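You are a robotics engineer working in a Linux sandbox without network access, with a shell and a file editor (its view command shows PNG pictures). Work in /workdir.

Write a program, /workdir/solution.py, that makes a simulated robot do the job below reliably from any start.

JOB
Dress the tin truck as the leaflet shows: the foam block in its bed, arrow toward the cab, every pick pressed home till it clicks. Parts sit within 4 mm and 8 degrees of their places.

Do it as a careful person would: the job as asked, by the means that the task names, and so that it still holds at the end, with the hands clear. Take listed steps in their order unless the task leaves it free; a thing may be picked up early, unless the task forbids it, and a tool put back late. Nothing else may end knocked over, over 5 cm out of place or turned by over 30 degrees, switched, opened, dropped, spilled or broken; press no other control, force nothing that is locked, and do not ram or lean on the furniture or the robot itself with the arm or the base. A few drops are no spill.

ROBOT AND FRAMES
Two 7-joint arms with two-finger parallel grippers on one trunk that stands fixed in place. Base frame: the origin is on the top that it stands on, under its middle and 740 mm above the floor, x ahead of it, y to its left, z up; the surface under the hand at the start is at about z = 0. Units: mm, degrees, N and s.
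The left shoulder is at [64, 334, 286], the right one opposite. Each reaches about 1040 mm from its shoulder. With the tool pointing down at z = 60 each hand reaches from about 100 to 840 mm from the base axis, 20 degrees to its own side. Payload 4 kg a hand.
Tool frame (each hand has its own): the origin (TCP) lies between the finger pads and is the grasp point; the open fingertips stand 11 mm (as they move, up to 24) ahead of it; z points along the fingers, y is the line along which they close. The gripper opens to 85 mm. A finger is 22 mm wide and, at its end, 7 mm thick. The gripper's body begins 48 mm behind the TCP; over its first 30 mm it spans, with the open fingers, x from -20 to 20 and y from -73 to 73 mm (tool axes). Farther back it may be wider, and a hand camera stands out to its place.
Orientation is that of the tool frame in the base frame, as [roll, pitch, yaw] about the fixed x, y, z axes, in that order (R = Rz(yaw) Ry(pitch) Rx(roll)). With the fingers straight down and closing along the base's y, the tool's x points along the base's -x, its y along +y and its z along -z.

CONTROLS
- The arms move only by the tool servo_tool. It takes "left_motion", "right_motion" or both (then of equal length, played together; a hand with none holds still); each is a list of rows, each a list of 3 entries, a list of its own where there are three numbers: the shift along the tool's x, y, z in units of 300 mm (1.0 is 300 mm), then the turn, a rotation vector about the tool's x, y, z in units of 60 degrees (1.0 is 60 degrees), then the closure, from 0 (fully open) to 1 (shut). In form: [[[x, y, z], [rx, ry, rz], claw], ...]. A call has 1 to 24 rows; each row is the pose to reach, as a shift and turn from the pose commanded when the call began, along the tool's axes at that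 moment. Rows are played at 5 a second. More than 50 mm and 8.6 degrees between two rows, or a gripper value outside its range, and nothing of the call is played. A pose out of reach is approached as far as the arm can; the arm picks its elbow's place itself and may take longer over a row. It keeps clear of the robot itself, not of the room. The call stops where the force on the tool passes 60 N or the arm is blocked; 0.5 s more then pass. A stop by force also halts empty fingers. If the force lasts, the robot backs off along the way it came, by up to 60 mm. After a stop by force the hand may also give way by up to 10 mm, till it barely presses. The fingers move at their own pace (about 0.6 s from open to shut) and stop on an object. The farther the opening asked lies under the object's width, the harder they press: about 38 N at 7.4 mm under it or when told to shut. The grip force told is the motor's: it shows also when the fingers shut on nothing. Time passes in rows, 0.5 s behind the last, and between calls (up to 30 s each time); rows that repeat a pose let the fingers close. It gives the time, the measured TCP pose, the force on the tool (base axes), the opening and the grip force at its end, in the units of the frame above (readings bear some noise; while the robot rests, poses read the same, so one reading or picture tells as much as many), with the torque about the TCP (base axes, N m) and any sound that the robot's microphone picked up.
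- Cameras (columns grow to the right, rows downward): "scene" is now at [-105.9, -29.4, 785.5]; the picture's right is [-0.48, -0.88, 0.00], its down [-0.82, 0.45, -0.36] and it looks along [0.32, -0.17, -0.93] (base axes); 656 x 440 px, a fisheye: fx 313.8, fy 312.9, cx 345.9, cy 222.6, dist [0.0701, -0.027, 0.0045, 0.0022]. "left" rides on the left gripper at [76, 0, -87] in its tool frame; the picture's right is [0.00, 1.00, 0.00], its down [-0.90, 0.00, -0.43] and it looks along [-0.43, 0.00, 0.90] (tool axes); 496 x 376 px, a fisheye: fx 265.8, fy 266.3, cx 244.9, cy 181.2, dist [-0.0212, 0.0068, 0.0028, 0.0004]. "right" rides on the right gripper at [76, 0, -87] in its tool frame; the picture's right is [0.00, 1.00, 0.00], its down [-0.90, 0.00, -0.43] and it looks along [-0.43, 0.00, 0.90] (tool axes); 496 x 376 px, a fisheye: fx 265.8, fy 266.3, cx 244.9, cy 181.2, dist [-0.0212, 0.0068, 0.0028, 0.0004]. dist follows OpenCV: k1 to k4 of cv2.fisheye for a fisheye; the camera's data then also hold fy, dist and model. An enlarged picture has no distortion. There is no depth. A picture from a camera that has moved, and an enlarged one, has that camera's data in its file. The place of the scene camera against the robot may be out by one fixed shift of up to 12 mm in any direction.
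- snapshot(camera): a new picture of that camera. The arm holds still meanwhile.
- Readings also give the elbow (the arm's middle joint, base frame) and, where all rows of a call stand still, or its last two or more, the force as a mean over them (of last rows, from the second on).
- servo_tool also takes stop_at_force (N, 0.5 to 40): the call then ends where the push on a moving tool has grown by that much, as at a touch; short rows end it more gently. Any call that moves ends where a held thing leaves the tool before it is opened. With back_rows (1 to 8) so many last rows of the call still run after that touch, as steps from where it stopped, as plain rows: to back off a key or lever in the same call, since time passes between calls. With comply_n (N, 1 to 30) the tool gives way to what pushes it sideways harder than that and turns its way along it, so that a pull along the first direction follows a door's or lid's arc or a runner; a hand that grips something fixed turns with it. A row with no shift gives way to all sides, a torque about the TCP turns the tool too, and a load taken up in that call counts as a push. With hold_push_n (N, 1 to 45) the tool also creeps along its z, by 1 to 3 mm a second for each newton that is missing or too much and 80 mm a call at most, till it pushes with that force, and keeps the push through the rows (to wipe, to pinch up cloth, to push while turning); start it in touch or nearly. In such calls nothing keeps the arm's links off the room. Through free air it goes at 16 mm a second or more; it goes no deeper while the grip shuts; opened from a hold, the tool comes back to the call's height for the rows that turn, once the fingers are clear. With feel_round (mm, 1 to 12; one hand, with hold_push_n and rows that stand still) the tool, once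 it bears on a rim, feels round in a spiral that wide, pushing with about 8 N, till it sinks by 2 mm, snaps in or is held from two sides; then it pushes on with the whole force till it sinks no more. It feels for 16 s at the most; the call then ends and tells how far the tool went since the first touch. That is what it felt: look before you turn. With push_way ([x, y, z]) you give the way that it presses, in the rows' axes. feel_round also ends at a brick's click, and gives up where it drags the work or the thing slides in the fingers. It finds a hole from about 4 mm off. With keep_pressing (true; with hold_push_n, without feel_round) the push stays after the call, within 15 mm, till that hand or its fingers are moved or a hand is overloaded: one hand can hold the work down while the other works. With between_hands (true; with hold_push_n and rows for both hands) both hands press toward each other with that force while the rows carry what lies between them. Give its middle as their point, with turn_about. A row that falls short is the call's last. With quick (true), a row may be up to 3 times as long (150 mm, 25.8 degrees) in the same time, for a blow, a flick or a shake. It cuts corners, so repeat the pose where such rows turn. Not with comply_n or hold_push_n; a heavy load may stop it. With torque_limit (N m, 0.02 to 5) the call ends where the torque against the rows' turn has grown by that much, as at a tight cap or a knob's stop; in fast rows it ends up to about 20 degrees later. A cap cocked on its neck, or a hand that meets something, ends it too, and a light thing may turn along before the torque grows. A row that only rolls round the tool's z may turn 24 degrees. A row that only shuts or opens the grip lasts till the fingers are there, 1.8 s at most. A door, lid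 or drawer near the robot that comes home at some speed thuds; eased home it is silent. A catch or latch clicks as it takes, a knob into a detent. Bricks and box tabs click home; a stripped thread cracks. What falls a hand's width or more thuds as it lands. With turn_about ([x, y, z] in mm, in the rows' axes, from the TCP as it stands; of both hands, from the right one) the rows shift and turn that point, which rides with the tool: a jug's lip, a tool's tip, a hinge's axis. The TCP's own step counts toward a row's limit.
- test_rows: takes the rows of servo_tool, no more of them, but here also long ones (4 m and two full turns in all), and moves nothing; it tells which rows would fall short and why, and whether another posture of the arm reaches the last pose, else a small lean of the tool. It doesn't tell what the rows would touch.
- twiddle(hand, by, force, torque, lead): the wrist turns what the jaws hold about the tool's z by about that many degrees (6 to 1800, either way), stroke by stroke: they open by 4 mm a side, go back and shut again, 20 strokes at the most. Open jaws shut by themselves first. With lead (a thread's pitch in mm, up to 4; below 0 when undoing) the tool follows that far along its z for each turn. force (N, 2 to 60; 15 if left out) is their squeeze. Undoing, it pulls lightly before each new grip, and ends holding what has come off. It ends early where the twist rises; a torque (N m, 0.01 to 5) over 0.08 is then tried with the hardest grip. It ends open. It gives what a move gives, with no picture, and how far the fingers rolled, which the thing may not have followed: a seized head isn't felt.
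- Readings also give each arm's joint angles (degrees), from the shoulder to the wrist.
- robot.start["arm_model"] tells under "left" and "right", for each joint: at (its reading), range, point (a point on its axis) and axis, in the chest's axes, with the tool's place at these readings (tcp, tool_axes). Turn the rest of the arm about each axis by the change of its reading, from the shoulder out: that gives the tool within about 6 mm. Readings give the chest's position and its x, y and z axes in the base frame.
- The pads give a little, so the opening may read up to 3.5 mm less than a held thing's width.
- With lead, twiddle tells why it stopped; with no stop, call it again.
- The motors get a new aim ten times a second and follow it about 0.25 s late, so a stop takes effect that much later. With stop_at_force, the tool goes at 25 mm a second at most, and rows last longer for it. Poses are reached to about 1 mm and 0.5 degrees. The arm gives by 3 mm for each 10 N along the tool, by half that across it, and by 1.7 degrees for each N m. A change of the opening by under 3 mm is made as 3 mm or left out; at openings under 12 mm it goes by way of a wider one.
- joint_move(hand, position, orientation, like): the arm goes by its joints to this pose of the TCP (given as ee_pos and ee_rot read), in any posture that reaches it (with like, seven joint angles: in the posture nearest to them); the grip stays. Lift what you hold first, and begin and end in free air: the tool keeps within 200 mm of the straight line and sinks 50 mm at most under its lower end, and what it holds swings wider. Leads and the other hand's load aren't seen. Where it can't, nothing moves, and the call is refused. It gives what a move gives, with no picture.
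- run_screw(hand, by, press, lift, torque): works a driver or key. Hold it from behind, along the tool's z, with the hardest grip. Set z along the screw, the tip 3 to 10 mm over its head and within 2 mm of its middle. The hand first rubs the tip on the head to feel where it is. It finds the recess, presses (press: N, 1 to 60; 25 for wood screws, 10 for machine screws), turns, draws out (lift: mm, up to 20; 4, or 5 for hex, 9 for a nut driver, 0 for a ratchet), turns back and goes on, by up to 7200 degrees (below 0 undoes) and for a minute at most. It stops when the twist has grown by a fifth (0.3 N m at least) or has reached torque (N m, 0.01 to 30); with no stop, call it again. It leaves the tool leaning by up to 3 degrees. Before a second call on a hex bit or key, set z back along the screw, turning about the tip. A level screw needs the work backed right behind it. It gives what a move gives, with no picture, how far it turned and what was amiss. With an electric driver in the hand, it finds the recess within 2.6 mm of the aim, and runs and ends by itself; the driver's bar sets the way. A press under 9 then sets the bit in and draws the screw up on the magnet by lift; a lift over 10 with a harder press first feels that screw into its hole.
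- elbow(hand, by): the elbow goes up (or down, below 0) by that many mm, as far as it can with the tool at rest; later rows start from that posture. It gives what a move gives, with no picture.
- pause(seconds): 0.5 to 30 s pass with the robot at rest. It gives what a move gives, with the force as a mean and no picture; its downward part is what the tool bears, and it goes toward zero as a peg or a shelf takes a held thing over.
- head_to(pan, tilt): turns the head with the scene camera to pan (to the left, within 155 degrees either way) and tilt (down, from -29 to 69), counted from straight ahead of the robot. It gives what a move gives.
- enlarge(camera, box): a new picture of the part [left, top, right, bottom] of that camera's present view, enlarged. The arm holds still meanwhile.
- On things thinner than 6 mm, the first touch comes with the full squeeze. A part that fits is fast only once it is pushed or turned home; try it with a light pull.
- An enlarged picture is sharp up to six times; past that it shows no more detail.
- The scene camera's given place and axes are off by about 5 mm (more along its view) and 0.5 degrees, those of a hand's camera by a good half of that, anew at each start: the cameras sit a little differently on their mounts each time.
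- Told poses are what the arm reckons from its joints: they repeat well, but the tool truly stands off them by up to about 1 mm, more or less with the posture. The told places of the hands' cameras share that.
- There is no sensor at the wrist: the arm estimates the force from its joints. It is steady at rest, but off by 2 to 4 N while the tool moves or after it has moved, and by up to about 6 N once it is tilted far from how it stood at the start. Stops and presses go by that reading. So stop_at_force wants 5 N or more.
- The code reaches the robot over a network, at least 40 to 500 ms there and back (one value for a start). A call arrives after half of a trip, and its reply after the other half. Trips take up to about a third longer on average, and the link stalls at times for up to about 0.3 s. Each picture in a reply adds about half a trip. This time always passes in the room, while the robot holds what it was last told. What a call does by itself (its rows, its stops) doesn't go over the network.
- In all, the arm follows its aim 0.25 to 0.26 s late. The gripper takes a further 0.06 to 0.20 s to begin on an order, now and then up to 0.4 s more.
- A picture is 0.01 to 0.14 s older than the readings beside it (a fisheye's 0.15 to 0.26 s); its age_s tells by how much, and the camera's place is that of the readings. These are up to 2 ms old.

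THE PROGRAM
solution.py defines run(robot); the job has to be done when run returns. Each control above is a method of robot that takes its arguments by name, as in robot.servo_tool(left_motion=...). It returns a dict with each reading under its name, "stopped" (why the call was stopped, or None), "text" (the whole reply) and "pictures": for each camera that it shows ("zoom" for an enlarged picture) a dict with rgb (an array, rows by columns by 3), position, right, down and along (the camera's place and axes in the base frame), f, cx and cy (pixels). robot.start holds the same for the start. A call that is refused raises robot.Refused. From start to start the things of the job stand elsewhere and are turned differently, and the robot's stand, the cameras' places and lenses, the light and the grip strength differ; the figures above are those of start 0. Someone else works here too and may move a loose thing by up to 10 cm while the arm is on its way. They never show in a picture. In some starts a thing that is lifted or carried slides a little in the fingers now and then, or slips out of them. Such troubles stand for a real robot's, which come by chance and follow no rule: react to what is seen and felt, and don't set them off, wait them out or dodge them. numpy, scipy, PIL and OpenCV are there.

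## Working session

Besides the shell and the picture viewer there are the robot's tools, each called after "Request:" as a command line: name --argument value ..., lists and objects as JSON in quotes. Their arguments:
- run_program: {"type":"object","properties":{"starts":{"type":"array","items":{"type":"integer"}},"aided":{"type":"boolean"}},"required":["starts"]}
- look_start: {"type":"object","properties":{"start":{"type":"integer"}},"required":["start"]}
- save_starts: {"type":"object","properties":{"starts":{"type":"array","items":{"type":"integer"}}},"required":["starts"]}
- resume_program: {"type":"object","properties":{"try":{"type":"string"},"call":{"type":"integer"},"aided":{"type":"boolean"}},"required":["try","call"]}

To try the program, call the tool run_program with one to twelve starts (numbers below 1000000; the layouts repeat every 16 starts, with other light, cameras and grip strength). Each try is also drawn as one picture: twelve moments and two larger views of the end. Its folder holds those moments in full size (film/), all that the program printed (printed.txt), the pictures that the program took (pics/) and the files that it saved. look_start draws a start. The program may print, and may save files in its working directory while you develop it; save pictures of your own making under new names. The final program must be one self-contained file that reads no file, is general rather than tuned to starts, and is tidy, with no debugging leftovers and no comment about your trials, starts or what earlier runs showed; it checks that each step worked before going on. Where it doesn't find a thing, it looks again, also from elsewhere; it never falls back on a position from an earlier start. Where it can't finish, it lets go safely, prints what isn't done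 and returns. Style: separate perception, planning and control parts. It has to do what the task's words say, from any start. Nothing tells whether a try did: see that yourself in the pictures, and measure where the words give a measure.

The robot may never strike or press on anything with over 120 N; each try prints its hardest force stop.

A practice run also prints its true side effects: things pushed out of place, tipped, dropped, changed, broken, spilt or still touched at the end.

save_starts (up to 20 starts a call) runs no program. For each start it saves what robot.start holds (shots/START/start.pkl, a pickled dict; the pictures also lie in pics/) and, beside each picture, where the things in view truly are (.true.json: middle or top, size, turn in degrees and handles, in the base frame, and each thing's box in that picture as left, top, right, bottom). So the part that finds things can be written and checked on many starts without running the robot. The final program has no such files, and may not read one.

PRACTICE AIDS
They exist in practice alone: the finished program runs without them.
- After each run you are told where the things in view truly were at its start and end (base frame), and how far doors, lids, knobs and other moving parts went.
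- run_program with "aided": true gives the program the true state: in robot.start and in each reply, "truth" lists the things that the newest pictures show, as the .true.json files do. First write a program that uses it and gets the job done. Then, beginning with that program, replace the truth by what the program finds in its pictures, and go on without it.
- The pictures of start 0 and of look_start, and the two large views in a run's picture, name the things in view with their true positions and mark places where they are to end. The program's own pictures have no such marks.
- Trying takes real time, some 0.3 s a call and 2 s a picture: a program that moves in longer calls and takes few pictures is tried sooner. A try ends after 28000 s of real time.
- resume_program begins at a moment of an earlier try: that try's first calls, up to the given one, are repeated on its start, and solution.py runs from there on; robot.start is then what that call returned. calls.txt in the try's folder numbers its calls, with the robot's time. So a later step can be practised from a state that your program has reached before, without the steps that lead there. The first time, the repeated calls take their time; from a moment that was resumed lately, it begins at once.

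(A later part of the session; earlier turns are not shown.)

```bash
cd /workdir; cat src/74_handling.py
```

```text
# =============================================================================
# The job: handling the picks
# =============================================================================

# How far a pick may sit off its planned place in the fingers: along and about the axes of `Handler.handle`.
GRIP_SLACK = {"stem": (4, 1, 4, 2, 10, 12), "face": (5, 1, 5, 2, 12, 2), "head": (4, 1, 4, 10, 12, 10)}


class Handler:
    """Takes picks up, passes them between the hands, and lays them down."""

    def __init__(self, arms, scene, pilot, lookout):
        self.arms, self.scene, self.pilot, self.lookout = arms, scene, pilot, lookout
        self.hand = self.kind = self.grip = None    # of the pick that is being carried

    def held(self):
        return Pick(self.kind, self.arms.tool(self.hand) @ inverse(self.grip.tool))

    def handle(self):
        """The point between the fingers, with z along the pick and y across the pads."""
        tool, axis = self.arms.tool(self.hand), self.held().frame[:3, 2]
        return frame_along(axis, place(tool, self.grip.middle), np.cross(tool[:3, 1], axis))

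    def hold(self, hand, pick, grip, measured=False):
        """Note that a hand has a pick where it is now. Till it is measured, a blade may sit askew between the pads."""
        self.hand, self.kind = hand, pick.kind
        self.grip = replace(grip, tool=inverse(pick.frame) @ self.arms.tool(hand))
        balls = place_balls(inverse(self.grip.tool), pick.kind.balls)
        if grip.part == "face" and not measured:
            balls[:, 3] += 0.09 * np.linalg.norm(balls[:, :3] - grip.middle, axis=1)
        self.arms.load[hand] = balls

    def has(self, hand, grip):
        """Whether the fingers' gap fits the grip."""
        return grip.width - 4.2 < self.arms.gap(hand) < grip.width + 5

    def check_hold(self):
        if not self.has(self.hand, self.grip):
            spot, name = self.held().middle, self.kind.name
            self.let_go()
            raise Lost(f"the {name} has slipped out of the fingers", spot)

    def grasp(self, hand, tool, grip):
        """Go in from the stand-off and pinch; if that fails, back out again."""
        arms = self.arms
        stopped = arms.slide(hand, tool @ shift(-40 * Z), tool @ shift(-25 * Z), row_mm=15, stop_at_force=20)
        stopped = stopped or arms.slide(hand, tool, row_mm=4, stop_at_force=8)
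        if not stopped or apart(arms.tool(hand), tool)[0] < 4:
            arms.set_gap(hand, grip.width - 8)
            if self.has(hand, grip):
                return
        arms.set_gap(hand, grip.opening)
        arms.slide(hand, tool @ shift(-STAND_OFF * Z))
        raise Setback("the fingers missed the pick")

    def let_go(self, spare=0.0):
        hand, release = self.hand, self.grip.release + spare
        self.arms.load[hand] = np.zeros((0, 4))
        self.hand = self.kind = self.grip = None
        self.arms.set_gap(hand, release)
        self.arms.slide(hand, self.arms.tool(hand) @ shift(-(45 + 5 * spare) * Z), row_mm=12)

    def take(self, pick, taking, pictures):
        """Take up a loose pick that the pictures show."""
        arms, hand, grip = self.arms, taking.hand, taking.grip
        tool = pick.frame @ grip.tool
        arms.set_gap(hand, grip.opening)
        self.pilot.go(hand, tool @ shift(-STAND_OFF * Z), [tool, shift(taking.departure[-1]) @ tool])
        self.grasp(hand, self.aim_again(hand, pick, grip, pictures), grip)
        self.scene.loose.remove(pick)
        self.hold(hand, pick, grip)
        arms.slide(hand, *(shift(taking.departure) @ arms.tool(hand)), row_mm=5, stop_at_force=15)
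        self.check_hold()

    def aim_again(self, hand, pick, grip, pictures):
        """From just before a pick, check that it is still there; gives the corrected tool pose."""
        picture, screens = self.lookout.pick_picture(hand, pick), self.scene.fixtures()
        fit = fit_pick(pick.kind, pick.frame, [*pictures, picture], screens, [1.5] * len(pictures) + [0.3],
                       reaches=(4, 2, 1.5, 1))
        view = (picture, fit.frame, in_view(pick.kind, fit.frame, picture, screens))
        if pick_score(pick.kind, [view]) < UNSEEN - 0.04 or np.linalg.norm(fit.head - pick.head) > 8:
            self.scene.loose.remove(pick)
            raise Lost(f"the {pick.kind.name} is no longer where it was", pick.middle)
        middle, tool = place(grip.tool, grip.middle), pick.frame @ grip.tool
        correction = place(fit.frame, middle) - place(pick.frame, middle)
        headroom = screens.headroom(place_balls(tool, hand_balls(grip.width)))
        correction[2] = max(correction[2], 0.6 - headroom) if headroom > 1 else 0
        pick.frame = shift(correction) @ pick.frame
        return shift(correction) @ tool

    def best_view(self, tool, needed, shunned=()):
        """The other hand's best pose to see the pick held at a tool pose, clear of the `needed` space; and its cost."""
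        pick, world = Pick(self.kind, tool @ inverse(self.grip.tool)), self.scene.world()
        eyes = eyes_round(pick.middle, (25, 40, 55, 68, 80), (220, 330), 20)
        stems = place(pick.frame, np.outer([-pick.kind.foot, -pick.kind.foot / 2, 0], Z))
        holder = np.vstack([arm_balls(self.hand, posture(self.hand, tool))[1],
                            place_balls(tool, hand_balls(self.grip.width))])
        tools = looking_poses(pick.middle, eyes)
        costs = (pick_view_costs(world.plus(holder=holder), pick, eyes, [place(tool, CAMERA_MOUNT[:3, 3])])
                 + backdrop_costs(world, self.scene.table, pick.kind, eyes, stems))[:, None]
        for view in shunned:
            costs = np.where(apart(tools, view)[1] < 45, np.inf, costs)
        return self.pilot.choose(OTHER[self.hand], tools, costs, world.plus(holder=needed), margin=40, spot=pick.middle)

    def watch(self, needed):
        """Bring the other hand's camera to a good view of the held pick."""
        other, shunned = OTHER[self.hand], []
        for _ in range(4):
            view, _ = self.best_view(self.arms.tool(self.hand), needed, shunned)
            if view is None:
                break
            self.pilot.used.append((other, view))
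            with contextlib.suppress(NoWay):
                return self.arms.travel(self.pilot.world(other), other, view)
            shunned.append(view)
        raise NoWay("no place from which to see the pick in the hand")

    def measure(self):
        """Measure the pick in the hand with both hands' cameras, from where they are."""
        self.check_hold()
        kind, guess, handle = self.kind, self.held(), self.handle()
        pictures = [self.lookout.pick_picture(side, guess) for side in (self.hand, OTHER[self.hand])]

        def fitted(frame):
            return fit_pick(kind, frame, pictures, self.scene.fixtures(), (0.2, 1.0), handle,
                            GRIP_SLACK[self.grip.part])

        fit = best_fit(fitted, kind, guess.frame)
        if fit.score < CLEAR:
            slips = turn(Y, np.arange(-60, 61, 4.0))[:, None] @ shift(grid([-8, 0, 8], [0], [-8, 0, 8]))
            frames = (handle @ slips @ inverse(handle) @ guess.frame).reshape(-1, 4, 4)
            other = best_fit(fitted, kind, frames[rough_scores(kind, frames, pictures).argmax()])
            fit = other if other.score > fit.score + 0.03 else fit
        self.check_hold()
        if fit.score < LIKELY:
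            raise Setback(f"the {kind.name} is hard to make out in the hand")
        self.hold(self.hand, fit, self.grip, measured=True)

    def hand_over(self, taker):
        """Pass the pick to the other hand, which takes it with the grip `taker`."""
        arms, hand, other = self.arms, self.hand, OTHER[self.hand]
        frame = find_meeting(self.scene.world(), hand, self.kind, self.grip, taker, arms.postures(), self.pilot.used)
        if frame is None:
            raise NoWay("no place to pass the pick on")
        arms.set_gap(other, taker.opening)
        self.pilot.go(hand, frame @ self.grip.tool)
        self.check_hold()
        waiting = taker.tool @ shift(-(STAND_OFF + 10) * Z)
        if self.kind.flat:    # the waiting hand would see it edge on
            self.watch(arms.body(hand))
            self.measure()
        arms.travel(self.pilot.world(other), other, self.held().frame @ waiting)
        if not self.kind.flat:
            self.measure()
        self.check_hold()
        pick = self.held()
        tool = pick.frame @ taker.tool
        if handover_room(self.grip, [taker])[0] < 1 or not reachable(self.scene.world(), other, tool[None], 2.0)[0][0]:
            raise Setback("the pick sits in the hand otherwise than planned")
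        self.grasp(other, tool, taker)
        self.let_go(4)
        self.hold(other, pick, taker)
        self.check_hold()

    def put_down(self):
        """Lay the pick on a free part of the table."""
        self.check_hold()
        tools, costs = laying_poses(self.scene, self.kind, self.grip)
        goal, _ = self.pilot.choose(self.hand, shift(30 * Z) @ tools, costs, margin=14)
        if goal is None:
            raise NoWay("no place to lay the pick down")
        self.pilot.go(self.hand, goal)
        self.arms.slide(self.hand, shift(-29 * Z) @ goal, row_mm=3, stop_at_force=6)
        self.check_hold()
        self.scene.loose.append(self.held())
        self.let_go(4)
```

```bash
cd /workdir; cat src/30_things.py src/50_world.py src/80_job.py
```

```text
# =============================================================================
# Models of the things. Boxes are rows (x0, x1, y0, y1, z0, z1) in the thing's own frame.
# =============================================================================

class Outline:
    """Samples of a thing's silhouette.

    Each sample is the outermost point of a padded ellipsoid, in a direction across the line of sight that
    is set by an edge `along` and a `bearing` from it; `outward`, if given, tells which side is outside,
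    and `face` moves the sample onto the nearer face of a board.
    """

    def __init__(self, *groups):
        samples = [sample for group in groups for sample in group]
        for key in samples[0]:
            setattr(self, key, np.array([sample[key] for sample in samples]))

    def contour(self, frames, eye):
        """The samples' places and outward directions, in the base frame, as seen from `eye`."""
        sight = unit(self.centre - place(inverse(frames), eye)[..., None, :])
        side = unit(np.cross(self.along, sight))
        side *= np.where((side * self.outward).sum(-1, keepdims=True) < 0, -1, 1)
        bearing = np.radians(self.bearing)[:, None]
        normal = side * np.cos(bearing) + np.cross(sight, side) * np.sin(bearing)
        points = (self.centre + self.radii * unit(self.radii * normal) + self.pad[:, None] * normal
                  - self.face * np.sign(sight))
        return place(frames, points), normal @ np.swapaxes(frames[..., :3, :3], -1, -2)


def sample(part, colour, centre, slack, radii=0 * Z, pad=0.0, along=Z, bearing=0.0, outward=0 * Z, face=0 * Z):
    return dict(part=part, colour=colour, centre=centre, slack=slack, radii=radii, pad=pad, along=along,
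                bearing=bearing, outward=outward, face=face)


def stem_samples(colour, heights, radius=2.5):
    return [sample("stem", colour, z * Z, 0.25, pad=radius, bearing=bearing) for z in heights for bearing in (0, 180)]


def foot_samples(colour, length, radius=2.5, collar=(7, 7, 0.7), height=0):
    """The pointed stem and the collar's underside."""
    return (stem_samples(colour, np.linspace(7.5 - length, -3, 7), radius)
            + [sample("stem", colour, (1.7 - length) * Z, 0.4, pad=1.0, bearing=bearing) for bearing in (0, 180, 270)]
            + [sample("stem", colour, height * Z, 0.4, radii=collar, bearing=bearing) for bearing in (5, 175, 215, 325)])


def head_samples(colour, height, radii, pad, slack):
    return [sample("head", colour, height * Z, slack, radii, pad, bearing=bearing) for bearing in range(0, 360, 15)]


def polygon_samples(colour, corners, normal, spacing, slack, **shape):
    """The edges of a flat polygon whose corners run anticlockwise about `normal`."""
    corners, samples = np.array(corners, float), []
    for a, b in zip(corners, np.roll(corners, -1, 0)):
        count, along = max(1, round(np.linalg.norm(b - a) / spacing)), unit(b - a)
        samples += [sample("head", colour, a + (b - a) * (k + 0.5) / count, slack, along=along,
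                           outward=np.cross(along, normal), **shape) for k in range(count)]
    return samples


def block_outline(colour, box):
    x0, x1, y0, y1, z0, z1 = box
    corners = [(x, y, (z0 + z1) / 2) for x, y in ((x0, y0), (x1, y0), (x1, y1), (x0, y1))]
    return Outline(polygon_samples(colour, corners, Z, 14, 1.0, radii=(z1 - z0) / 2 * Z))


@dataclass(eq=False)
class Kind:
    """A kind of pick. Its frame lies under the collar, z toward the head, x along a blade or board."""
    name: str
    colour: str
    foot: float           # length of the stem under the collar
    head: float           # height of the head's middle
    top: float
    girth: float          # the head's thickness between the fingers
    flat: bool
    outline: Outline
    balls: np.ndarray
    bare: list            # heights at which the bare stem can be pinched
    stem_share: float = 0.5    # how much the stem counts in recognising it

    @property
    def tip(self):
        return -self.foot * Z


def foot_balls(length):
    return np.vstack([chain((2 - length) * Z, -3 * Z, 2.5, 6), [(0, 0, 4, 6.5)]])


def blossom(colour):
    outline = Outline(foot_samples("stem", 28), head_samples(colour, 27, (3, 3, 0), 16.8, 2.5))
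    balls = np.vstack([foot_balls(28), [(0, 0, 19.5, 22.5)]])
    return Kind(colour + " blossom", colour, 28, 19.5, 42, 45, False, outline, balls, [-20, -15])


def pumpkin(colour, radius, bottom, top):
    middle, half = (bottom + top) / 2, (top - bottom) / 2
    core = radius - half + 0.8
    outline = Outline(foot_samples("stem", 24), head_samples(colour, middle, (core, core, 0), half, 1.0))
    ring = (turn(Z, np.arange(0, 360, 45.0))[:, :3, 0] * (radius - half) + middle * Z)
    balls = np.vstack([foot_balls(24), np.column_stack([ring, np.full(8, half)]), chain(top * Z, (top + 8) * Z, 3, 3)])
    return Kind(colour + " pumpkin", colour, 24, middle, top, 2 * radius, False, outline, balls, [-18, -13])


def leaf(colour, base):
    edge = [(3, 0), (12, 19), (15.5, 31), (14, 44), (9, 54), (3, 64)]
    corners = [(x, 0, base + z) for x, z in edge] + [(-x, 0, base + z) for x, z in edge[::-1]]
    paint = "stem" if colour == "green" else colour
    cone = [sample("stem", "stem", z * Z, 0.6, radii=(7 - z / 2, 7 - z / 2, 0.3), bearing=bearing)
            for z in (2, 4) for bearing in (27, 153)]
    outline = Outline(foot_samples("stem", 28), cone, stem_samples("stem", np.arange(13, base - 3, 6), 2.25),
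                      polygon_samples(paint, corners, -Y, 6, 3.0))
    blade = [(x * side, 0, base + z, 4) for x, z in ((11, 10), (17, 22), (17, 34), (12, 47), (5, 58), (6, 28))
             for side in (-1, 1)]
    balls = np.vstack([foot_balls(28), chain(13 * Z, (base + 63) * Z, 2.5, (base + 50) // 7), blade])
    return Kind(colour + " leaf", paint, 28, base + 30, base + 65, 8, True, outline, balls,
                [-20, -14, *range(base - 19, 21, -6)])


SIGN_BOARD = np.array([(-32, 32, -2.5, 2.5, 69, 93.0)])


def sign():
    corners = [(-32, 0, 69), (32, 0, 69), (32, 0, 93), (-32, 0, 93)]
    outline = Outline(foot_samples("dowel", 24, 2.25, (4.5, 4.5, 4.5), 3), stem_samples("dowel", np.arange(12, 62, 7), 2.25),
                      polygon_samples("black", corners, -Y, 7, 0.6, face=2.5 * Y))
    balls = np.vstack([foot_balls(24), chain(12 * Z, 66 * Z, 2.5, 8), grid(range(-30, 31, 12), [0], [71, 81, 91], [3])])
    return Kind("sign", "black", 24, 81, 94, 5, True, outline, balls, [-14, 24, 36, 48], 0.3)


ORANGE, PURPLE, YELLOW = blossom("orange"), blossom("purple"), blossom("yellow")
CREAM, PINK = pumpkin("cream", 25, 5, 43), pumpkin("pink", 28, 5, 47.5)
RED, GREEN, SIGN = leaf("red", 51), leaf("green", 93), sign()

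# The leaflet's steps: which pick goes into which hole of the foam (x toward the cab, z from its foot).
LEAFLET = [(ORANGE, (31, -45, 85)), (ORANGE, (-21, 45, 85)), (PURPLE, (-21, -45, 85)), (PURPLE, (31, 45, 85)),
           (YELLOW, (-67, 0, 85)), (CREAM, (-13, 0, 112)), (PINK, (51, 0, 112)),
           (RED, (-65, -43, 85)), (RED, (-65, 43, 85)), (GREEN, (70, -45, 85)), (GREEN, (70, 45, 85)),
           (SIGN, (18, 12, 112))]
SEARCH_ORDER = [PURPLE, PINK, YELLOW, ORANGE, CREAM, RED, GREEN, SIGN]    # the plainest colours first
HOLES = np.array([hole for _, hole in LEAFLET], float)
RING_RADIUS = 6.8

FOAM_BOXES = np.array([(-81, 81, -53.5, 53.5, 0, 85), (-39, 81, -19, 19, 85, 112.0)])
LONG_RACK = np.array([(-210, 210, -30, 30, 0, 34.0)])
SQUARE_RACK = np.array([(-100, 100, -62.5, 62.5, 0, 34.0)])
RACKS = {"long rack": (LONG_RACK, grid(np.linspace(-187.5, 187.5, 6), [0], [34])),
         "square rack": (SQUARE_RACK, grid([-75, 0, 75], [-37.5, 37.5], [34]))}    # boxes and holes
TRUCK_BOXES = np.array([
    (-217.5, -48, -62, 62, 40, 126), (-48, 66, -65, 65, 40, 214), (66, 206, -62, 62, 40, 150),
    (196, 217.5, -85, 85, 34, 60), (-85, 72, -92, 92, 34, 46), (55, 70, -92, 92, 150, 180),
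    (-206, -80, -93.5, 93.5, 36, 100), (70, 200, -93.5, 93.5, 36, 105),
    *((x - 26, x + 26, y - 13, y + 13, 0, 40) for x in (-142, 133) for y in (-78, 78))], float)
BED_FLOOR = np.array([-131.0, 0, 46])
BED_PLAY = 5.0    # how far the foam can slide to either side
BED_RIM = dict(rear=-216.0, front=-55.0, side=60.5, height=124.0)
EASEL_BOXES = np.array([(-200, -12 * step, -212, 212, 0, 27 * (step + 1)) for step in range(10)], float)
# =============================================================================
# Planning: obstacles and routes
# =============================================================================

class World:
    """What the arms must keep clear of: the table, the wall, and named groups of boxes and balls."""

    def __init__(self, boxes=(), balls=()):
        self.boxes, self.balls = dict(boxes), dict(balls)    # name: (frame, boxes) and name: balls

    def without(self, *names):
        return World(*({name: item for name, item in group.items() if name not in names}
                       for group in (self.boxes, self.balls)))

    def split(self):
        """The world without its loose picks, and the loose picks alone."""
        loose = {name: balls for name, balls in self.balls.items() if name.startswith("loose")}
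        return self.without(*loose), World(balls=loose)

    def plus(self, **balls):
        return World(self.boxes, {**self.balls, **balls})

    def gaps(self, balls, enough=60.0, table=True):
        """Each ball's distance to the nearest obstacle, up to `enough`."""
        flat = balls.reshape(-1, 4).astype(np.float32)
        points, radius = flat[:, :3], flat[:, 3]
        gap = np.minimum(WALL_Y - points[:, 1], radius + enough)
        if table:
            gap = np.minimum(gap, points[:, 2])
        reach = (radius + enough) ** 2
        for frame, boxes in self.boxes.values():
            local = place(inverse(frame), points).astype(np.float32)
            near = np.flatnonzero(outside_box(local, boxes[:, 0::2].min(0), boxes[:, 1::2].max(0)) < reach)
            for box in boxes:
                gap[near] = np.minimum(gap[near], box_distance(local[near], box[0::2], box[1::2]))
        for group in self.balls.values():
            low, high = (group[:, :3] - group[:, 3:]).min(0), (group[:, :3] + group[:, 3:]).max(0)
            near = np.flatnonzero(outside_box(points, low, high) < reach)
            for part in np.array_split(near, len(near) // 8000 + 1):
                gap[part] = np.minimum(gap[part], (cdist(points[part], group[:, :3]) - group[:, 3]).min(1))
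        return (gap - radius).reshape(balls.shape[:-1])

    def room(self, balls, enough=60.0, table=True):
        return self.gaps(balls, enough, table).min(-1)

    def headroom(self, balls):
        """How far the lowest of the balls is above the table or the rack under it."""
        floor = np.zeros(balls.shape[:-1])
        for frame, (box,) in (self.boxes[name] for name in RACKS if name in self.boxes):
            floor[(np.abs(place(inverse(frame), balls[..., :3])[..., :2]) < box[[1, 3]]).all(-1)] = box[5] + 1
        return (balls[..., 2] - balls[..., 3] - floor).min(-1)

    def depth(self, origins, rays):
        """How far rays run before they meet a box or a ball."""
        origins = np.broadcast_to(origins, rays.shape)
        depth = np.full(rays.shape[:-1], np.inf)
        for frame, boxes in self.boxes.values():
            start, along = place(inverse(frame), origins)[..., None, :], (rays @ frame[:3, :3])[..., None, :] + 1e-9
            low, high = (boxes[:, 0::2] - start) / along, (boxes[:, 1::2] - start) / along
            enter, leave = np.minimum(low, high).max(-1), np.maximum(low, high).min(-1)
            depth = np.minimum(depth, np.where((enter < leave) & (enter > 0), enter, np.inf).min(-1))
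        for balls in self.balls.values():
            depth = np.minimum(depth, ball_depth(balls, origins, rays))
        return depth


def ball_depth(balls, origins, rays):
    """How far rays run before they meet a ball; balls round a ray's origin don't count."""
    centres = balls[:, :3]
    along = rays @ centres.T - (origins * rays).sum(-1, keepdims=True)
    outside = ((centres ** 2).sum(1) - balls[:, 3] ** 2 - 2 * origins @ centres.T
               + (origins * origins).sum(-1, keepdims=True))
    meets = (along > 0) & (outside > 0) & (along ** 2 > outside)
    return np.where(meets, along - np.sqrt(np.abs(along ** 2 - outside)), np.inf).min(-1)


def outside_box(points, low, high):
    """Squared distance of points from a box."""
    over = points - np.clip(points, low.astype(points.dtype), high.astype(points.dtype))
    return np.einsum("ij,ij->i", over, over)


def box_distance(points, low, high):
    over = np.maximum(low - points, points - high)
    return np.linalg.norm(np.maximum(over, 0), axis=1) + np.minimum(over.max(1), 0)


def ball_room(some, others):
    """Distance between two sets of balls, for stacks of them."""
    a, b = some[..., :3], others[..., :3]
    square = (a * a).sum(-1)[..., :, None] + (b * b).sum(-1)[..., None, :] - 2 * a @ np.swapaxes(b, -1, -2)
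    return (np.sqrt(np.maximum(square, 0)) - some[..., :, None, 3] - others[..., None, :, 3]).min((-1, -2))


def link_room(world, hand, joints):
    """Room round the arm's links, and between the gripper and the arms."""
    tool, links = arm_balls(hand, joints)
    bulk = place_balls(tool, HAND_BULK)
    return np.min([world.without(hand + " column").room(links), WALL_Y - ELBOW_BULK - links[..., 5, 1],
                   ball_room(bulk, links[..., :5, :]) + 10, ball_room(links[..., 9:, :], column_balls(hand)) + 10,
                   ball_room(np.concatenate([links, bulk], -2), parked_upper_arm(OTHER[hand])) - 10], 0)


def reachable(world, hand, tools, joint_margin=4.0, link_margin=15.0):
    """Which tool poses the arm can take, and its joint angles there."""
    joints = posture(hand, tools)
    wrist = tools[..., :3, 3] - HAND_LENGTH * tools[..., :3, 2] - SHOULDER[hand]
    good = np.array((joint_room(joints) > joint_margin) & (np.hypot(wrist[..., 0], wrist[..., 1]) > 90))
    good[good] = link_room(world, hand, joints[good]) > link_margin
    return good, joints


def effort(start, joints):
    """Roughly the seconds that it takes from one posture to another."""
    change = np.abs(joints - start)
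    return (change.max(-1) + 0.3 * change.sum(-1)) / 60


def posture_cost(joints):
    return 0.1 * np.maximum(0, 20 - joint_room(joints)) + 0.05 * np.maximum(0, np.abs(joints[..., 0]) - 85)


def waypoints(hand, start, goal):
    """Postures by which a detour may lead: over and behind its ends, and scattered round the straight way."""
    ends = np.array([start, goal])
    tools = forward(hand, ends)[0]
    near = posture(hand, np.array([shift(rise * Z) @ tools @ shift(-back * Z)
                                   for rise in (0, 70, 150, 240) for back in (0, 60)][1:]))
    random = np.random.default_rng(0)
    shares = np.clip(random.uniform(-0.15, 1.15, (900, 7)), 0, 1)
    far = start + (goal - start) * shares + random.normal(size=shares.shape) * DETOUR_SPREAD
    joints = np.vstack([*near, far])
    return joints[joint_room(joints) > 3]


def short_legs(world, hand, start, goal, balls):
    """The ends of the legs of an even move, the shorter the less room there is: on a long leg the robot may stray."""
    length = np.abs(goal - start).max()
    joints = np.linspace(start, goal, int(length / 3) + 2)[1:]
    longest = np.maximum(30, 0.7 * world.room(place_balls(forward(hand, joints)[0], balls), 130))
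    progress = np.cumsum(length / len(joints) / longest)
    marks = np.linspace(0, progress[-1], int(progress[-1]) + 2)[1:-1]
    return [*joints[np.searchsorted(progress, marks)], goal]


def plan_route(world, hand, start, goal, balls, margin=30.0):
    """The postures along a free way from one to another; `balls` are the gripper and its load."""
    def has_room(joints):
        wanted = np.minimum(first + 0.5 * np.abs(joints - start).max(1), last + 0.5 * np.abs(joints - goal).max(1))
        return room(joints) >= np.minimum(margin, wanted - 3)

    def room(joints):
        tools = forward(hand, joints)[0]
        return np.minimum(world.room(place_balls(tools, balls), margin + 1), link_room(world, hand, joints))

    def leg(a, b, step):
        return np.linspace(nodes[a], nodes[b], int(np.abs(nodes[a] - nodes[b]).max() / step) + 2)

    @functools.lru_cache(maxsize=None)
    def is_free(a, b):
        joints = leg(a, b, 2.5)
        return all(has_room(joints[k::4]).all() for k in (1, 3, 0, 2) if k < len(joints))

    nodes = np.array([start, goal])
    first, last = room(nodes)
    if last < 0:
        raise NoWay(f"no room for the {hand} arm at its goal")
    if not is_free(0, 1):
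        vias = waypoints(hand, start, goal)
        nodes = np.vstack([nodes, vias[has_room(vias)][:160]])
    lengths = effort(nodes[:, None], nodes) + 0.5
    for _ in range(700):
        onward, legs, node = dijkstra(lengths, indices=1, return_predecessors=True)[1], [], 0
        while onward[node] >= 0:
            legs.append((node, onward[node]))
            node = onward[node]
        blocked = next((ends for ends in legs if not is_free(*ends)), None)
        if not legs:
            break
        if blocked is None:
            return [end for a, b in legs for end in short_legs(world, hand, nodes[a], nodes[b], balls)]
        lengths[blocked] = lengths[blocked[::-1]] = np.inf
    raise NoWay(f"no free way for the {hand} arm")
# =============================================================================
# The job
# =============================================================================

def attempt(step, tries):
    """Do a step, again after each setback; tells whether it worked in the end."""
    for _ in range(tries):
        try:
            step()
            return True
        except (Setback, ValueError, LookupError, ArithmeticError) as setback:    # or a reckoning that came to nothing
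            print("setback:", setback)
    return False


class Job:
    def __init__(self, robot):
        self.arms, self.scene = Arms(robot), Scene()
        self.pilot = Pilot(self.arms, self.scene)
        self.lookout = Lookout(self.arms, self.scene, self.pilot)
        self.loader = Loader(self.arms, self.scene, self.pilot, self.lookout)
        self.shifter = Shifter(self.arms, self.scene, self.pilot, self.lookout)
        self.planter = Planter(self.arms, self.scene, self.pilot, self.lookout, self.shifter)
        self.carrier = None    # the hand that carries the foam

    def look_round(self):
        pictures = self.lookout.survey()
        foam = self.scene.frames["foam"]
        self.carrier = min(HANDS, key=lambda hand: np.linalg.norm(SHOULDER[hand] - foam[:3, 3]))
        self.lookout.calibrate(self.carrier)
        foam = self.scene.frames["foam"]
        self.scene.read_survey(pictures)
        self.scene.frames["foam"] = foam
        self.lookout.search(self.scene.missing(), pictures)

    def load_foam(self):
        if self.planter.handler.hand is not None:
            self.planter.handler.put_down()
        for pick in self.loader.in_the_way():
            self.planter.lay_aside(pick)
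        self.lookout.look_at_bed(self.carrier)
        self.lookout.look_at_foam([self.carrier])
        if not self.loader.in_bed():
            self.loader.load(self.carrier)
            self.lookout.look_at_foam([self.carrier])
        if not self.loader.in_bed():
            raise Setback("the foam does not sit right in the bed")
        self.scene.loaded = True

    def plant(self, index):
        kind = LEAFLET[index][0]
        try:
            self.planter.plant(index)
        except Lost as loss:
            attempt(self.lookout.look_at_foam, 1)
            self.lookout.search(self.scene.missing(), near=loss.spot)
            raise
        self.scene.home[index] = kind

    def plant_all(self):
        """Go through the leaflet, and once more through the holes that stayed empty."""
        for tries in (7, 4):
            for index in self.scene.free_holes():
                self.planter.begin()
                attempt(functools.partial(self.plant, index), tries)

    def clear_away(self):
        if self.planter.handler.hand is not None:
            attempt(self.planter.handler.put_down, 3)
        if self.scene.loaded:
            attempt(self.shifter.roll_back, 3)
        attempt(self.pilot.park_both, 2)

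    def report(self):
        if not self.scene.loaded:
            print("not done: the foam is not in the bed")
        for index in self.scene.free_holes():
            print(f"not done: the {LEAFLET[index][0].name} at {LEAFLET[index][1]} is not home")

    def do(self):
        if attempt(self.look_round, 2) and attempt(self.load_foam, 4):
            attempt(functools.partial(self.lookout.calibrate, OTHER[self.carrier]), 4)
            self.plant_all()
        self.clear_away()
        self.report()


def run(robot):
    Job(robot).do()
```

```bash
cd /workdir; cat src/76_planting.py src/73_shifting.py src/72_foam.py
```

```text
# =============================================================================
# The job: planting the picks
# =============================================================================

FEELING_OFFSETS = [(0, 0), (2.5, 0), (-2.5, 0), (0, 2.5), (0, -2.5)]
AWKWARD = 8.0       # a taking that costs more is worth making room for
ARM_GIVE = 0.3      # mm for each newton along the tool


class Planter:
    """Fetches picks and presses them into the foam."""

    def __init__(self, arms, scene, pilot, lookout, shifter):
        self.arms, self.scene, self.pilot, self.lookout, self.shifter = arms, scene, pilot, lookout, shifter
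        self.handler = Handler(arms, scene, pilot, lookout)
        self.tried = []    # for the present hole: the spots of the picks that were gone for
        self.grasped = []  # and the tool poses at which they were grasped

    def begin(self):
        self.tried, self.grasped, self.pilot.used = [], [], []

    def choose_pick(self, kind):
        if not any(pick.kind is kind for pick in self.scene.loose):
            self.lookout.search([kind])
        picks = [pick for pick in self.scene.loose if pick.kind is kind]
        if not picks:
            raise Setback(f"no {kind.name} is to be found")
        pick = min(picks, key=lambda pick: sum(np.linalg.norm(pick.middle - spot) < 40 for spot in self.tried)
                   - pick.score)
        self.tried.append(pick.middle)
        return pick

    def best_taking(self, scene, pick, index):
        """The best way to take a pick for its hole in some scene; None if there is none."""
        world = scene.lacking(pick).world()
        options = takings(world, pick)
        for option in options:
            tool = pick.frame @ option.grip.tool
            option.cost += 5 * sum(np.dot(apart(tool, earlier), (1, 0.6)) < 15 for earlier in self.grasped)
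        relay = Relay(world, pick.kind, scene.hole(index), self.arms.postures())
        return relay.best(sorted(options, key=lambda option: option.cost))[0]

    def make_room(self, pick, index, taking):
        """Move something out of the way if that makes a pick much easier to take; tells whether it did."""
        def cost_in(scene):
            option = self.best_taking(scene, pick, index)
            return np.inf if option is None else option.cost

        plans = [(cost_in(self.scene.rolled(distance)) + 0.03 * abs(distance), self.shifter.roll, distance)
                 for distance in ROLL_DISTANCES if self.shifter.may_roll(distance)]
        plans += [(cost_in(self.scene.pushed("long rack", step)) + 1, self.shifter.shove, step)
                  for step in self.shifter.shoves(pick)]
        plans += [(cost_in(self.scene.lacking(other)) + 2, self.lay_aside, other) for other in self.scene.loose
                  if other is not pick and ball_room(other.balls, pick.balls) < 60]
        for cost, action, subject in sorted(plans, key=lambda plan: plan[0])[:3]:
            if cost < (np.inf if taking is None else taking.cost - 3):
                with contextlib.suppress(NoWay):
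                    action(subject)
                    return True
        return False

    def lay_aside(self, pick):
        pick, pictures = self.lookout.examine(pick)
        options = takings(self.scene.lacking(pick).world(), pick)
        if not options:
            raise NoWay(f"no way to take the {pick.kind.name}")
        self.handler.take(pick, options[0], pictures)
        self.handler.put_down()

    def fetch(self, pick, pictures, index):
        """Take up a pick in a grip that leads to its hole."""
        taking = self.best_taking(self.scene, pick, index)
        for _ in range(2):
            if taking is not None and taking.cost < AWKWARD or not self.make_room(pick, index, taking):
                break
            pick, pictures = self.lookout.examine(pick)
            taking = self.best_taking(self.scene, pick, index)
        if taking is None:
            raise NoWay(f"no way to bring the {pick.kind.name} to its hole")
        self.grasped.append(pick.frame @ taking.grip.tool)
        self.handler.take(pick, taking, pictures)

    def regrip(self, index):
        """Pass the pick on until a hand holds it in a grip that suits the hole."""
        handler = self.handler
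        for _ in range(4):
            relay = Relay(self.scene.world(), handler.kind, self.scene.hole(index), self.arms.postures())
            taking, following = relay.best([Taking(handler.hand, handler.grip, None, 0.0)])
            if taking is None:
                break
            if not following:
                return
            handler.hand_over(following[0])
        handler.put_down()
        raise Setback("the grip does not lead to the hole")

    def insertion(self, index):
        hand, kind, grip = self.handler.hand, self.handler.kind, self.handler.grip
        way = best_insertion(self.scene.world(), hand, kind, grip, self.scene.hole(index), self.arms.joints(hand))
        if way is None:
            raise NoWay("the grip does not suit the hole")
        return way

    def plan_showing(self, frame):
        """Where to hold the pick near its insertion so that both cameras see it, and the space needed from there."""
        scene, handler, plans = self.scene, self.handler, []
        tools, costs = showing_poses(scene.world(), scene.table, handler.kind, handler.grip, frame)
        for _ in range(8):
            goal, cost = self.pilot.choose(handler.hand, tools, costs, margin=12)
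            if goal is None or len(plans) == 3:
                break
            needed = self.pilot.sweep(handler.hand, between(goal, frame @ handler.grip.tool, (0, 0.5, 1)))
            view, view_cost = handler.best_view(goal, needed)
            if view is not None:
                plans.append((cost + view_cost, goal, needed))
            costs = np.where(apart(tools, goal)[0] < 70, np.inf, costs)
        if not plans:
            raise NoWay("no room over the hole")
        return min(plans, key=lambda plan: plan[0])[1:]

    def show(self, index):
        """Hold the pick near its hole as it will go in, under both cameras; tells whether they see the foam's rings."""
        handler, hand, frame = self.handler, self.handler.hand, self.insertion(index).frame
        goal, needed = self.plan_showing(frame)
        self.pilot.go(hand, goal, [frame @ handler.grip.tool])
        handler.check_hold()
        handler.watch(needed)
        return self.lookout.follow_foam(hand) or self.lookout.follow_foam(OTHER[hand])

    def aim(self, index):
        """Measure both the hole and the pick in the hand."""
        if not self.show(index):
            self.lookout.look_at_foam([OTHER[self.handler.hand]])
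            self.show(index)
        self.handler.measure()

    def insert(self, index):
        """Feel the stem into its hole; gives the insertion."""
        arms, way = self.arms, self.insertion(index)
        hand, kind, grip = self.handler.hand, self.handler.kind, self.handler.grip

        def tool(depth, aside=(0, 0)):
            return way.frame @ shift((*aside, kind.foot - depth)) @ grip.tool

        self.pilot.go(hand, tool(-50), [tool(kind.foot)])
        if arms.slide(hand, tool(-12), row_mm=12, stop_at_force=12):
            arms.slide(hand, shift(40 * Z) @ arms.tool(hand), row_mm=15)
            self.lookout.look_at_foam([OTHER[hand]])
            raise Setback(f"the {kind.name} met something over its hole")
        clear = -5
        for aside in FEELING_OFFSETS:
            arms.slide(hand, tool(clear, aside), row_mm=4, stop_at_force=8)
            self.handler.check_hold()
            if not arms.slide(hand, tool(9, aside), row_mm=0.8, stop_at_force=5):
                arms.slide(hand, tool(min(kind.foot - way.short, kind.foot - 7), aside), row_mm=2, stop_at_force=8)
                self.handler.check_hold()
                return replace(way, frame=way.frame @ shift((*aside, 0)))
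            clear = min(clear, tool(0)[2, 3] - arms.tool(hand)[2, 3] - 5)
            arms.slide(hand, tool(clear - 1, aside), row_mm=6)
        arms.slide(hand, tool(-50), row_mm=15)
        raise Setback(f"the {kind.name} missed its hole")

    def push_home(self, hand, home):
        """Push down to the tool pose `home`, harder and harder; tells whether the pick clicked or is all the way in."""
        arms, rest = self.arms, self.arms.force(hand)[2]
        arms.slide(hand, shift(-2.5 * Z) @ home, row_mm=2, stop_at_force=22)
        for _ in range(9):
            if arms.has_heard("snap") or arms.force(hand)[2] - rest > 31:
                break
            arms.slide(hand, shift(-1.5 * Z) @ arms.tool(hand))
        push, short = arms.force(hand)[2] - rest, arms.tool(hand)[2, 3] - home[2, 3]
        arms.slide(hand, shift(ARM_GIVE * max(push - 2, 0) * Z) @ arms.tool(hand))
        return arms.has_heard("snap") or push > 31 and abs(short) < 1.5

    def press_flat(self, index, way):
        """Push a leaf or the sign home in the grip, and use the hold to set the foam in the middle of the bed."""
        arms, handler, hand = self.arms, self.handler, self.handler.hand
        if not self.push_home(hand, way.frame @ handler.grip.tool):
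            handler.check_hold()
            arms.slide(hand, shift(75 * Z) @ arms.tool(hand), row_mm=3, stop_at_force=12)
            raise Setback(f"the {handler.kind.name} did not click")
        bed = self.scene.bed()
        astray = (place(inverse(bed), handler.held().frame[:3, 3]) - HOLES[index])[1]
        if 1.2 < abs(astray) < BED_PLAY + 2:
            arms.slide(hand, shift(-astray * bed[:3, 1]) @ arms.tool(hand), row_mm=1, stop_at_force=6)
            self.scene.frames["foam"] = shift(-astray * bed[:3, 1]) @ self.scene.frames["foam"]
        handler.let_go()

    def press_round(self, pick, index):
        """Press with the fingertips on the head of a round pick that stands in its hole."""
        tools, costs, gap = pressing_poses(pick.kind, self.scene.hole(index))
        world = self.scene.lacking(pick).world()
        choices = {hand: best_pose(world, hand, self.arms.joints(hand), tools, costs, hand_balls(gap), 3)
                   for hand in HANDS}
        hand = min(HANDS, key=lambda hand: choices[hand][1])
        home, short = choices[hand][0], pick.frame[2, 3] - self.scene.hole(index)[2, 3]
        if home is None:
            raise NoWay(f"no room to press the {pick.kind.name}")
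        self.pilot.go(hand, shift(50 * Z) @ home, [home])
        self.arms.set_gap(hand, gap)
        self.arms.slide(hand, shift((max(short, 8) + 4) * Z) @ home, row_mm=12, stop_at_force=12)
        clicked = self.push_home(hand, home)
        self.arms.slide(hand, shift(50 * Z) @ home)
        if not clicked:
            raise Setback(f"the {pick.kind.name} did not click")
        self.scene.loose.remove(pick)

    def stands_in(self, pick, index):
        local = inverse(self.scene.hole(index)) @ pick.frame
        return np.hypot(*local[:2, 3]) < 6 and local[2, 3] < 19 and local[2, 2] > 0.95

    def plant(self, index):
        """One go at a hole, from whatever state the last one left."""
        kind, handler = LEAFLET[index][0], self.handler
        if handler.kind is kind:
            handler.check_hold()
        elif handler.kind is not None:
            handler.put_down()
        self.arms.sounds.clear()
        if handler.kind is None:
            standing = [pick for pick in self.scene.loose if pick.kind is kind and self.stands_in(pick, index)]
            pick, pictures = self.lookout.examine(standing[0] if standing else self.choose_pick(kind))
            if self.stands_in(pick, index) and not kind.flat:
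                return self.press_round(pick, index)
            self.fetch(pick, pictures, index)
        self.regrip(index)
        self.aim(index)
        self.arms.sounds.clear()
        way = self.insert(index)
        if kind.flat:
            return self.press_flat(index, way)
        handler.let_go()
        self.scene.loose.append(Pick(kind, shift(max(way.short, 5) * Z) @ way.frame))
        self.press_round(self.scene.loose[-1], index)
# =============================================================================
# The job: making room for the hands
# =============================================================================

class Shifter:
    """Rolls the truck off a pick and back again, and pushes the long rack a little away from one."""

    def __init__(self, arms, scene, pilot, lookout):
        self.arms, self.scene, self.pilot, self.lookout = arms, scene, pilot, lookout
        self.rolled = 0.0      # how far the robot has pushed the truck forward
        self.shoved = False    # whether it has pushed the rack

    def best_hand(self, planner, scene, way):
        """The hand for which a planner finds the best pose, and that pose (None if there is none)."""
        choices = {hand: planner(scene, hand, self.arms.joints(hand), way) for hand in HANDS}
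        hand = min(HANDS, key=lambda hand: choices[hand][1])
        return hand, choices[hand][0]

    def may_roll(self, distance):
        """Whether the truck can be pushed that far, and back to its place afterwards."""
        scene, back = self.scene, -self.rolled - distance
        return (can_push(scene, "truck", distance * scene.frames["truck"][:3, 0])
                and self.best_hand(pushing_pose, scene, distance)[1] is not None
                and (abs(back) < 30 or self.best_hand(pushing_pose, scene.rolled(distance), back)[1] is not None))

    def roll(self, distance):
        """Push the truck forward or back with the fingertips, and see where it stops."""
        arms, before = self.arms, self.scene.frames["truck"]
        hand, touch = self.best_hand(pushing_pose, self.scene, distance)
        if touch is None:
            raise NoWay("no way to push the truck")
        start, end = (shift(way * before[:3, 0]) @ touch for way in (-np.sign(distance) * PUSH_RUN_UP, distance))
        arms.set_gap(hand, 0)
        self.pilot.go(hand, start, [end])
        arms.slide(hand, end, row_mm=3, stop_at_force=10)
        pushed = (arms.tool(hand) - touch)[:3, 3] @ before[:3, 0]
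        arms.slide(hand, shift(-np.sign(distance) * PUSH_RUN_UP * before[:3, 0]) @ arms.tool(hand))
        self.scene.frames = self.scene.rolled(pushed).frames
        try:
            if self.scene.free_holes():
                self.lookout.look_at_foam()
        finally:
            self.rolled += place(inverse(before), self.scene.frames["truck"][:3, 3])[0]

    def roll_back(self):
        if abs(self.rolled) > 12:
            self.roll(-self.rolled)
        if abs(self.rolled) > 30:
            raise Setback("the truck is not back in its place")

    def shoves(self, pick):
        """The steps by which the long rack may be pushed away from a pick."""
        rack = self.scene.frames.get("long rack")
        if self.shoved or rack is None:
            return []
        step = -SHOVE * np.sign(place(inverse(rack), pick.middle)[1]) * rack[:3, 1]
        return [step] if can_push(self.scene, "long rack", step) else []

    def shove(self, step):
        """Push the long rack aside with the sides of the fingers, and see where it stops."""
        arms, (hand, start) = self.arms, self.best_hand(shoving_pose, self.scene, step)
        if start is None:
            raise NoWay("no way to push the rack")
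        rack = World({"rack": (self.scene.frames["long rack"], LONG_RACK)})
        touch = shift(unit(step) * rack.room(place_balls(start, hand_balls(SHOVE_GAP)), table=False)) @ start
        arms.set_gap(hand, SHOVE_GAP)
        self.pilot.go(hand, start @ shift(-STAND_OFF * Z), [start])
        if arms.slide(hand, start, row_mm=3, stop_at_force=7):
            arms.slide(hand, start @ shift(-STAND_OFF * Z))
            raise Setback("the fingers did not get down beside the rack")
        arms.slide(hand, shift(step) @ touch, row_mm=3, stop_at_force=15)
        self.shoved = True
        self.scene.frames = self.scene.pushed("long rack", (arms.tool(hand) - touch)[:3, 3] * (1, 1, 0)).frames
        clear = shift(-6 * unit(step)) @ arms.tool(hand)
        arms.slide(hand, clear, clear @ shift(-STAND_OFF * Z), row_mm=12)
        self.lookout.look_at_rack("long rack")
# =============================================================================
# The job: the foam block
# =============================================================================

RIDGE_GRIPS = np.array([shift(112 * Z) @ turn(Z, roll) @ turn(Y, lean) @ turn(X, 180)
                        for roll in (0, 180) for lean in (0, -12, 12)])
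RIDGE_WIDTH, RIDGE_OPENING, RIDGE_SQUEEZE = 38, 62, 22
OVER_BED = np.array([-25.0, 0, 105])
FOAM_BALLS = np.vstack([grid(np.linspace(-66, 66, 7), np.linspace(-38.5, 38.5, 4), [15, 42, 70], [15]),
                        grid(np.linspace(-24, 66, 5), [0], [95], [18])])


class Loader:
    """Puts the foam into the truck's bed."""

    def __init__(self, arms, scene, pilot, lookout):
        self.arms, self.scene, self.pilot, self.lookout = arms, scene, pilot, lookout

    def in_bed(self):
        distance, angle = apart(self.scene.frames["foam"], self.scene.bed())
        return distance < 4 and angle < 4

    def in_the_way(self):
        """The loose picks that the foam would touch on its way down into the bed."""
        way = place_balls(self.scene.bed() @ shift([OVER_BED, 100 * Z, 50 * Z]), FOAM_BALLS).reshape(-1, 4)
        return [pick for pick in self.scene.loose if pick.balls[:, 2].max() > 90 and ball_room(pick.balls, way) < 8]

    def choose_grip(self, hand):
        world, start = self.scene.world().without("foam"), self.arms.joints(hand)
        ends = np.array([self.scene.frames["foam"], self.scene.bed()])
        tools = shift(np.outer([0, 60, 130], Z)) @ (ends @ RIDGE_GRIPS[:, None])[:, :, None]
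        good, joints = reachable(world, hand, tools)
        room = world.room(place_balls(tools, hand_balls(RIDGE_OPENING))).min((1, 2))
        costs = (effort(start, joints[:, 0, 2]) + effort(joints[:, 0, 2], joints[:, 1, 2]) + np.maximum(0, 15 - room)
                 + 0.3 * angle_between(RIDGE_GRIPS[:, :3, 2], -Z) + posture_cost(joints).max((1, 2))
                 + np.where(good.all((1, 2)) & (room > 1), 0, np.inf))
        if not np.isfinite(costs.min()):
            raise NoWay("no way to carry the foam")
        return RIDGE_GRIPS[costs.argmin()]

    def foam_in_view(self, hand, foam, reach):
        """The foam's frame as the hand's camera sees it from near by, or None."""
        width = min(1.0, self.arms.gap(hand) / RIDGE_WIDTH)
        picture = self.arms.close_up(hand, place(squashed(foam, width), HOLES), 20)
        rings = find_rings(picture, squashed(foam, width), reach)
        if len(rings) < 4:
            return None
        foam, miss = fit_foam(picture, rings, foam, (20, 20, 5, 2, 10, 5), width)
        return foam if miss < 0.8 else None

    def take(self, hand):
        """Lift the foam by its ridge; gives the tool's pose in the foam's frame."""
        arms, grip = self.arms, self.choose_grip(hand)
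        arms.set_gap(hand, RIDGE_OPENING)
        self.pilot.go(hand, self.scene.frames["foam"] @ grip @ shift(-70 * Z))
        foam = self.foam_in_view(hand, self.scene.frames["foam"], 10)
        if foam is None:
            raise Setback("the foam is not where it was seen")
        if arms.slide(hand, foam @ grip @ shift(-40 * Z)) or arms.slide(hand, foam @ grip, stop_at_force=12):
            arms.slide(hand, foam @ grip @ shift(-70 * Z))
            raise Setback("the hand met something over the foam")
        grip = inverse(foam) @ arms.tool(hand)
        if not RIDGE_SQUEEZE + 1 < arms.set_gap(hand, RIDGE_SQUEEZE) < RIDGE_WIDTH + 3:
            self.let_go(hand)
            raise Setback("the fingers missed the foam's ridge")
        del self.scene.frames["foam"]
        arms.load[hand] = place_balls(inverse(grip), FOAM_BALLS)
        arms.slide(hand, shift(50 * Z) @ arms.tool(hand), row_mm=12)
        return grip

    def let_go(self, hand):
        self.arms.set_gap(hand, RIDGE_OPENING)
        self.arms.load[hand] = np.zeros((0, 4))
        self.arms.slide(hand, shift(70 * Z) @ self.arms.tool(hand))

    def measure_grip(self, hand, grip):
        tool = self.arms.tool(hand)
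        foam = self.foam_in_view(hand, tool @ inverse(grip), 12) if self.arms.gap(hand) > RIDGE_SQUEEZE + 1 else None
        if foam is None:
            raise Setback("the foam has slipped")
        return inverse(foam) @ tool

    def lower(self, hand, grip):
        """Lower the foam into the bed, feeling for the rim."""
        arms, bed = self.arms, self.scene.bed()
        self.pilot.go(hand, bed @ shift(OVER_BED) @ grip)
        for aside in (0 * X, -2 * X, 2 * X, -3 * Y, 3 * Y):
            grip = self.measure_grip(hand, grip)
            arms.slide(hand, bed @ shift(aside - 4 * X + 100 * Z) @ grip, bed @ shift(aside + 88 * Z) @ grip, row_mm=10)
            if not arms.slide(hand, bed @ shift(aside + 66 * Z) @ grip, row_mm=2, stop_at_force=7):
                arms.slide(hand, bed @ shift(8 * Z) @ grip, row_mm=5, stop_at_force=12)
                arms.slide(hand, bed @ shift(-3 * Z) @ grip, row_mm=2, stop_at_force=7)
                if (arms.tool(hand) @ inverse(grip))[2, 3] < bed[2, 3] + 12:
                    return
            arms.slide(hand, bed @ shift(aside + 100 * Z) @ grip, row_mm=10)
        raise Setback("the foam does not go into the bed")

    def load(self, hand):
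        """One go at it. If that fails, the foam is set down where it was taken."""
        origin = self.scene.frames["foam"]
        grip = self.take(hand)
        try:
            self.lower(hand, grip)
        except Setback:
            if self.arms.gap(hand) > RIDGE_SQUEEZE + 1:
                self.pilot.go(hand, shift(50 * Z) @ origin @ grip)
                self.arms.slide(hand, shift(-3 * Z) @ origin @ grip, stop_at_force=7)
            raise
        finally:
            self.scene.frames["foam"] = self.arms.tool(hand) @ inverse(grip)
            self.let_go(hand)
```

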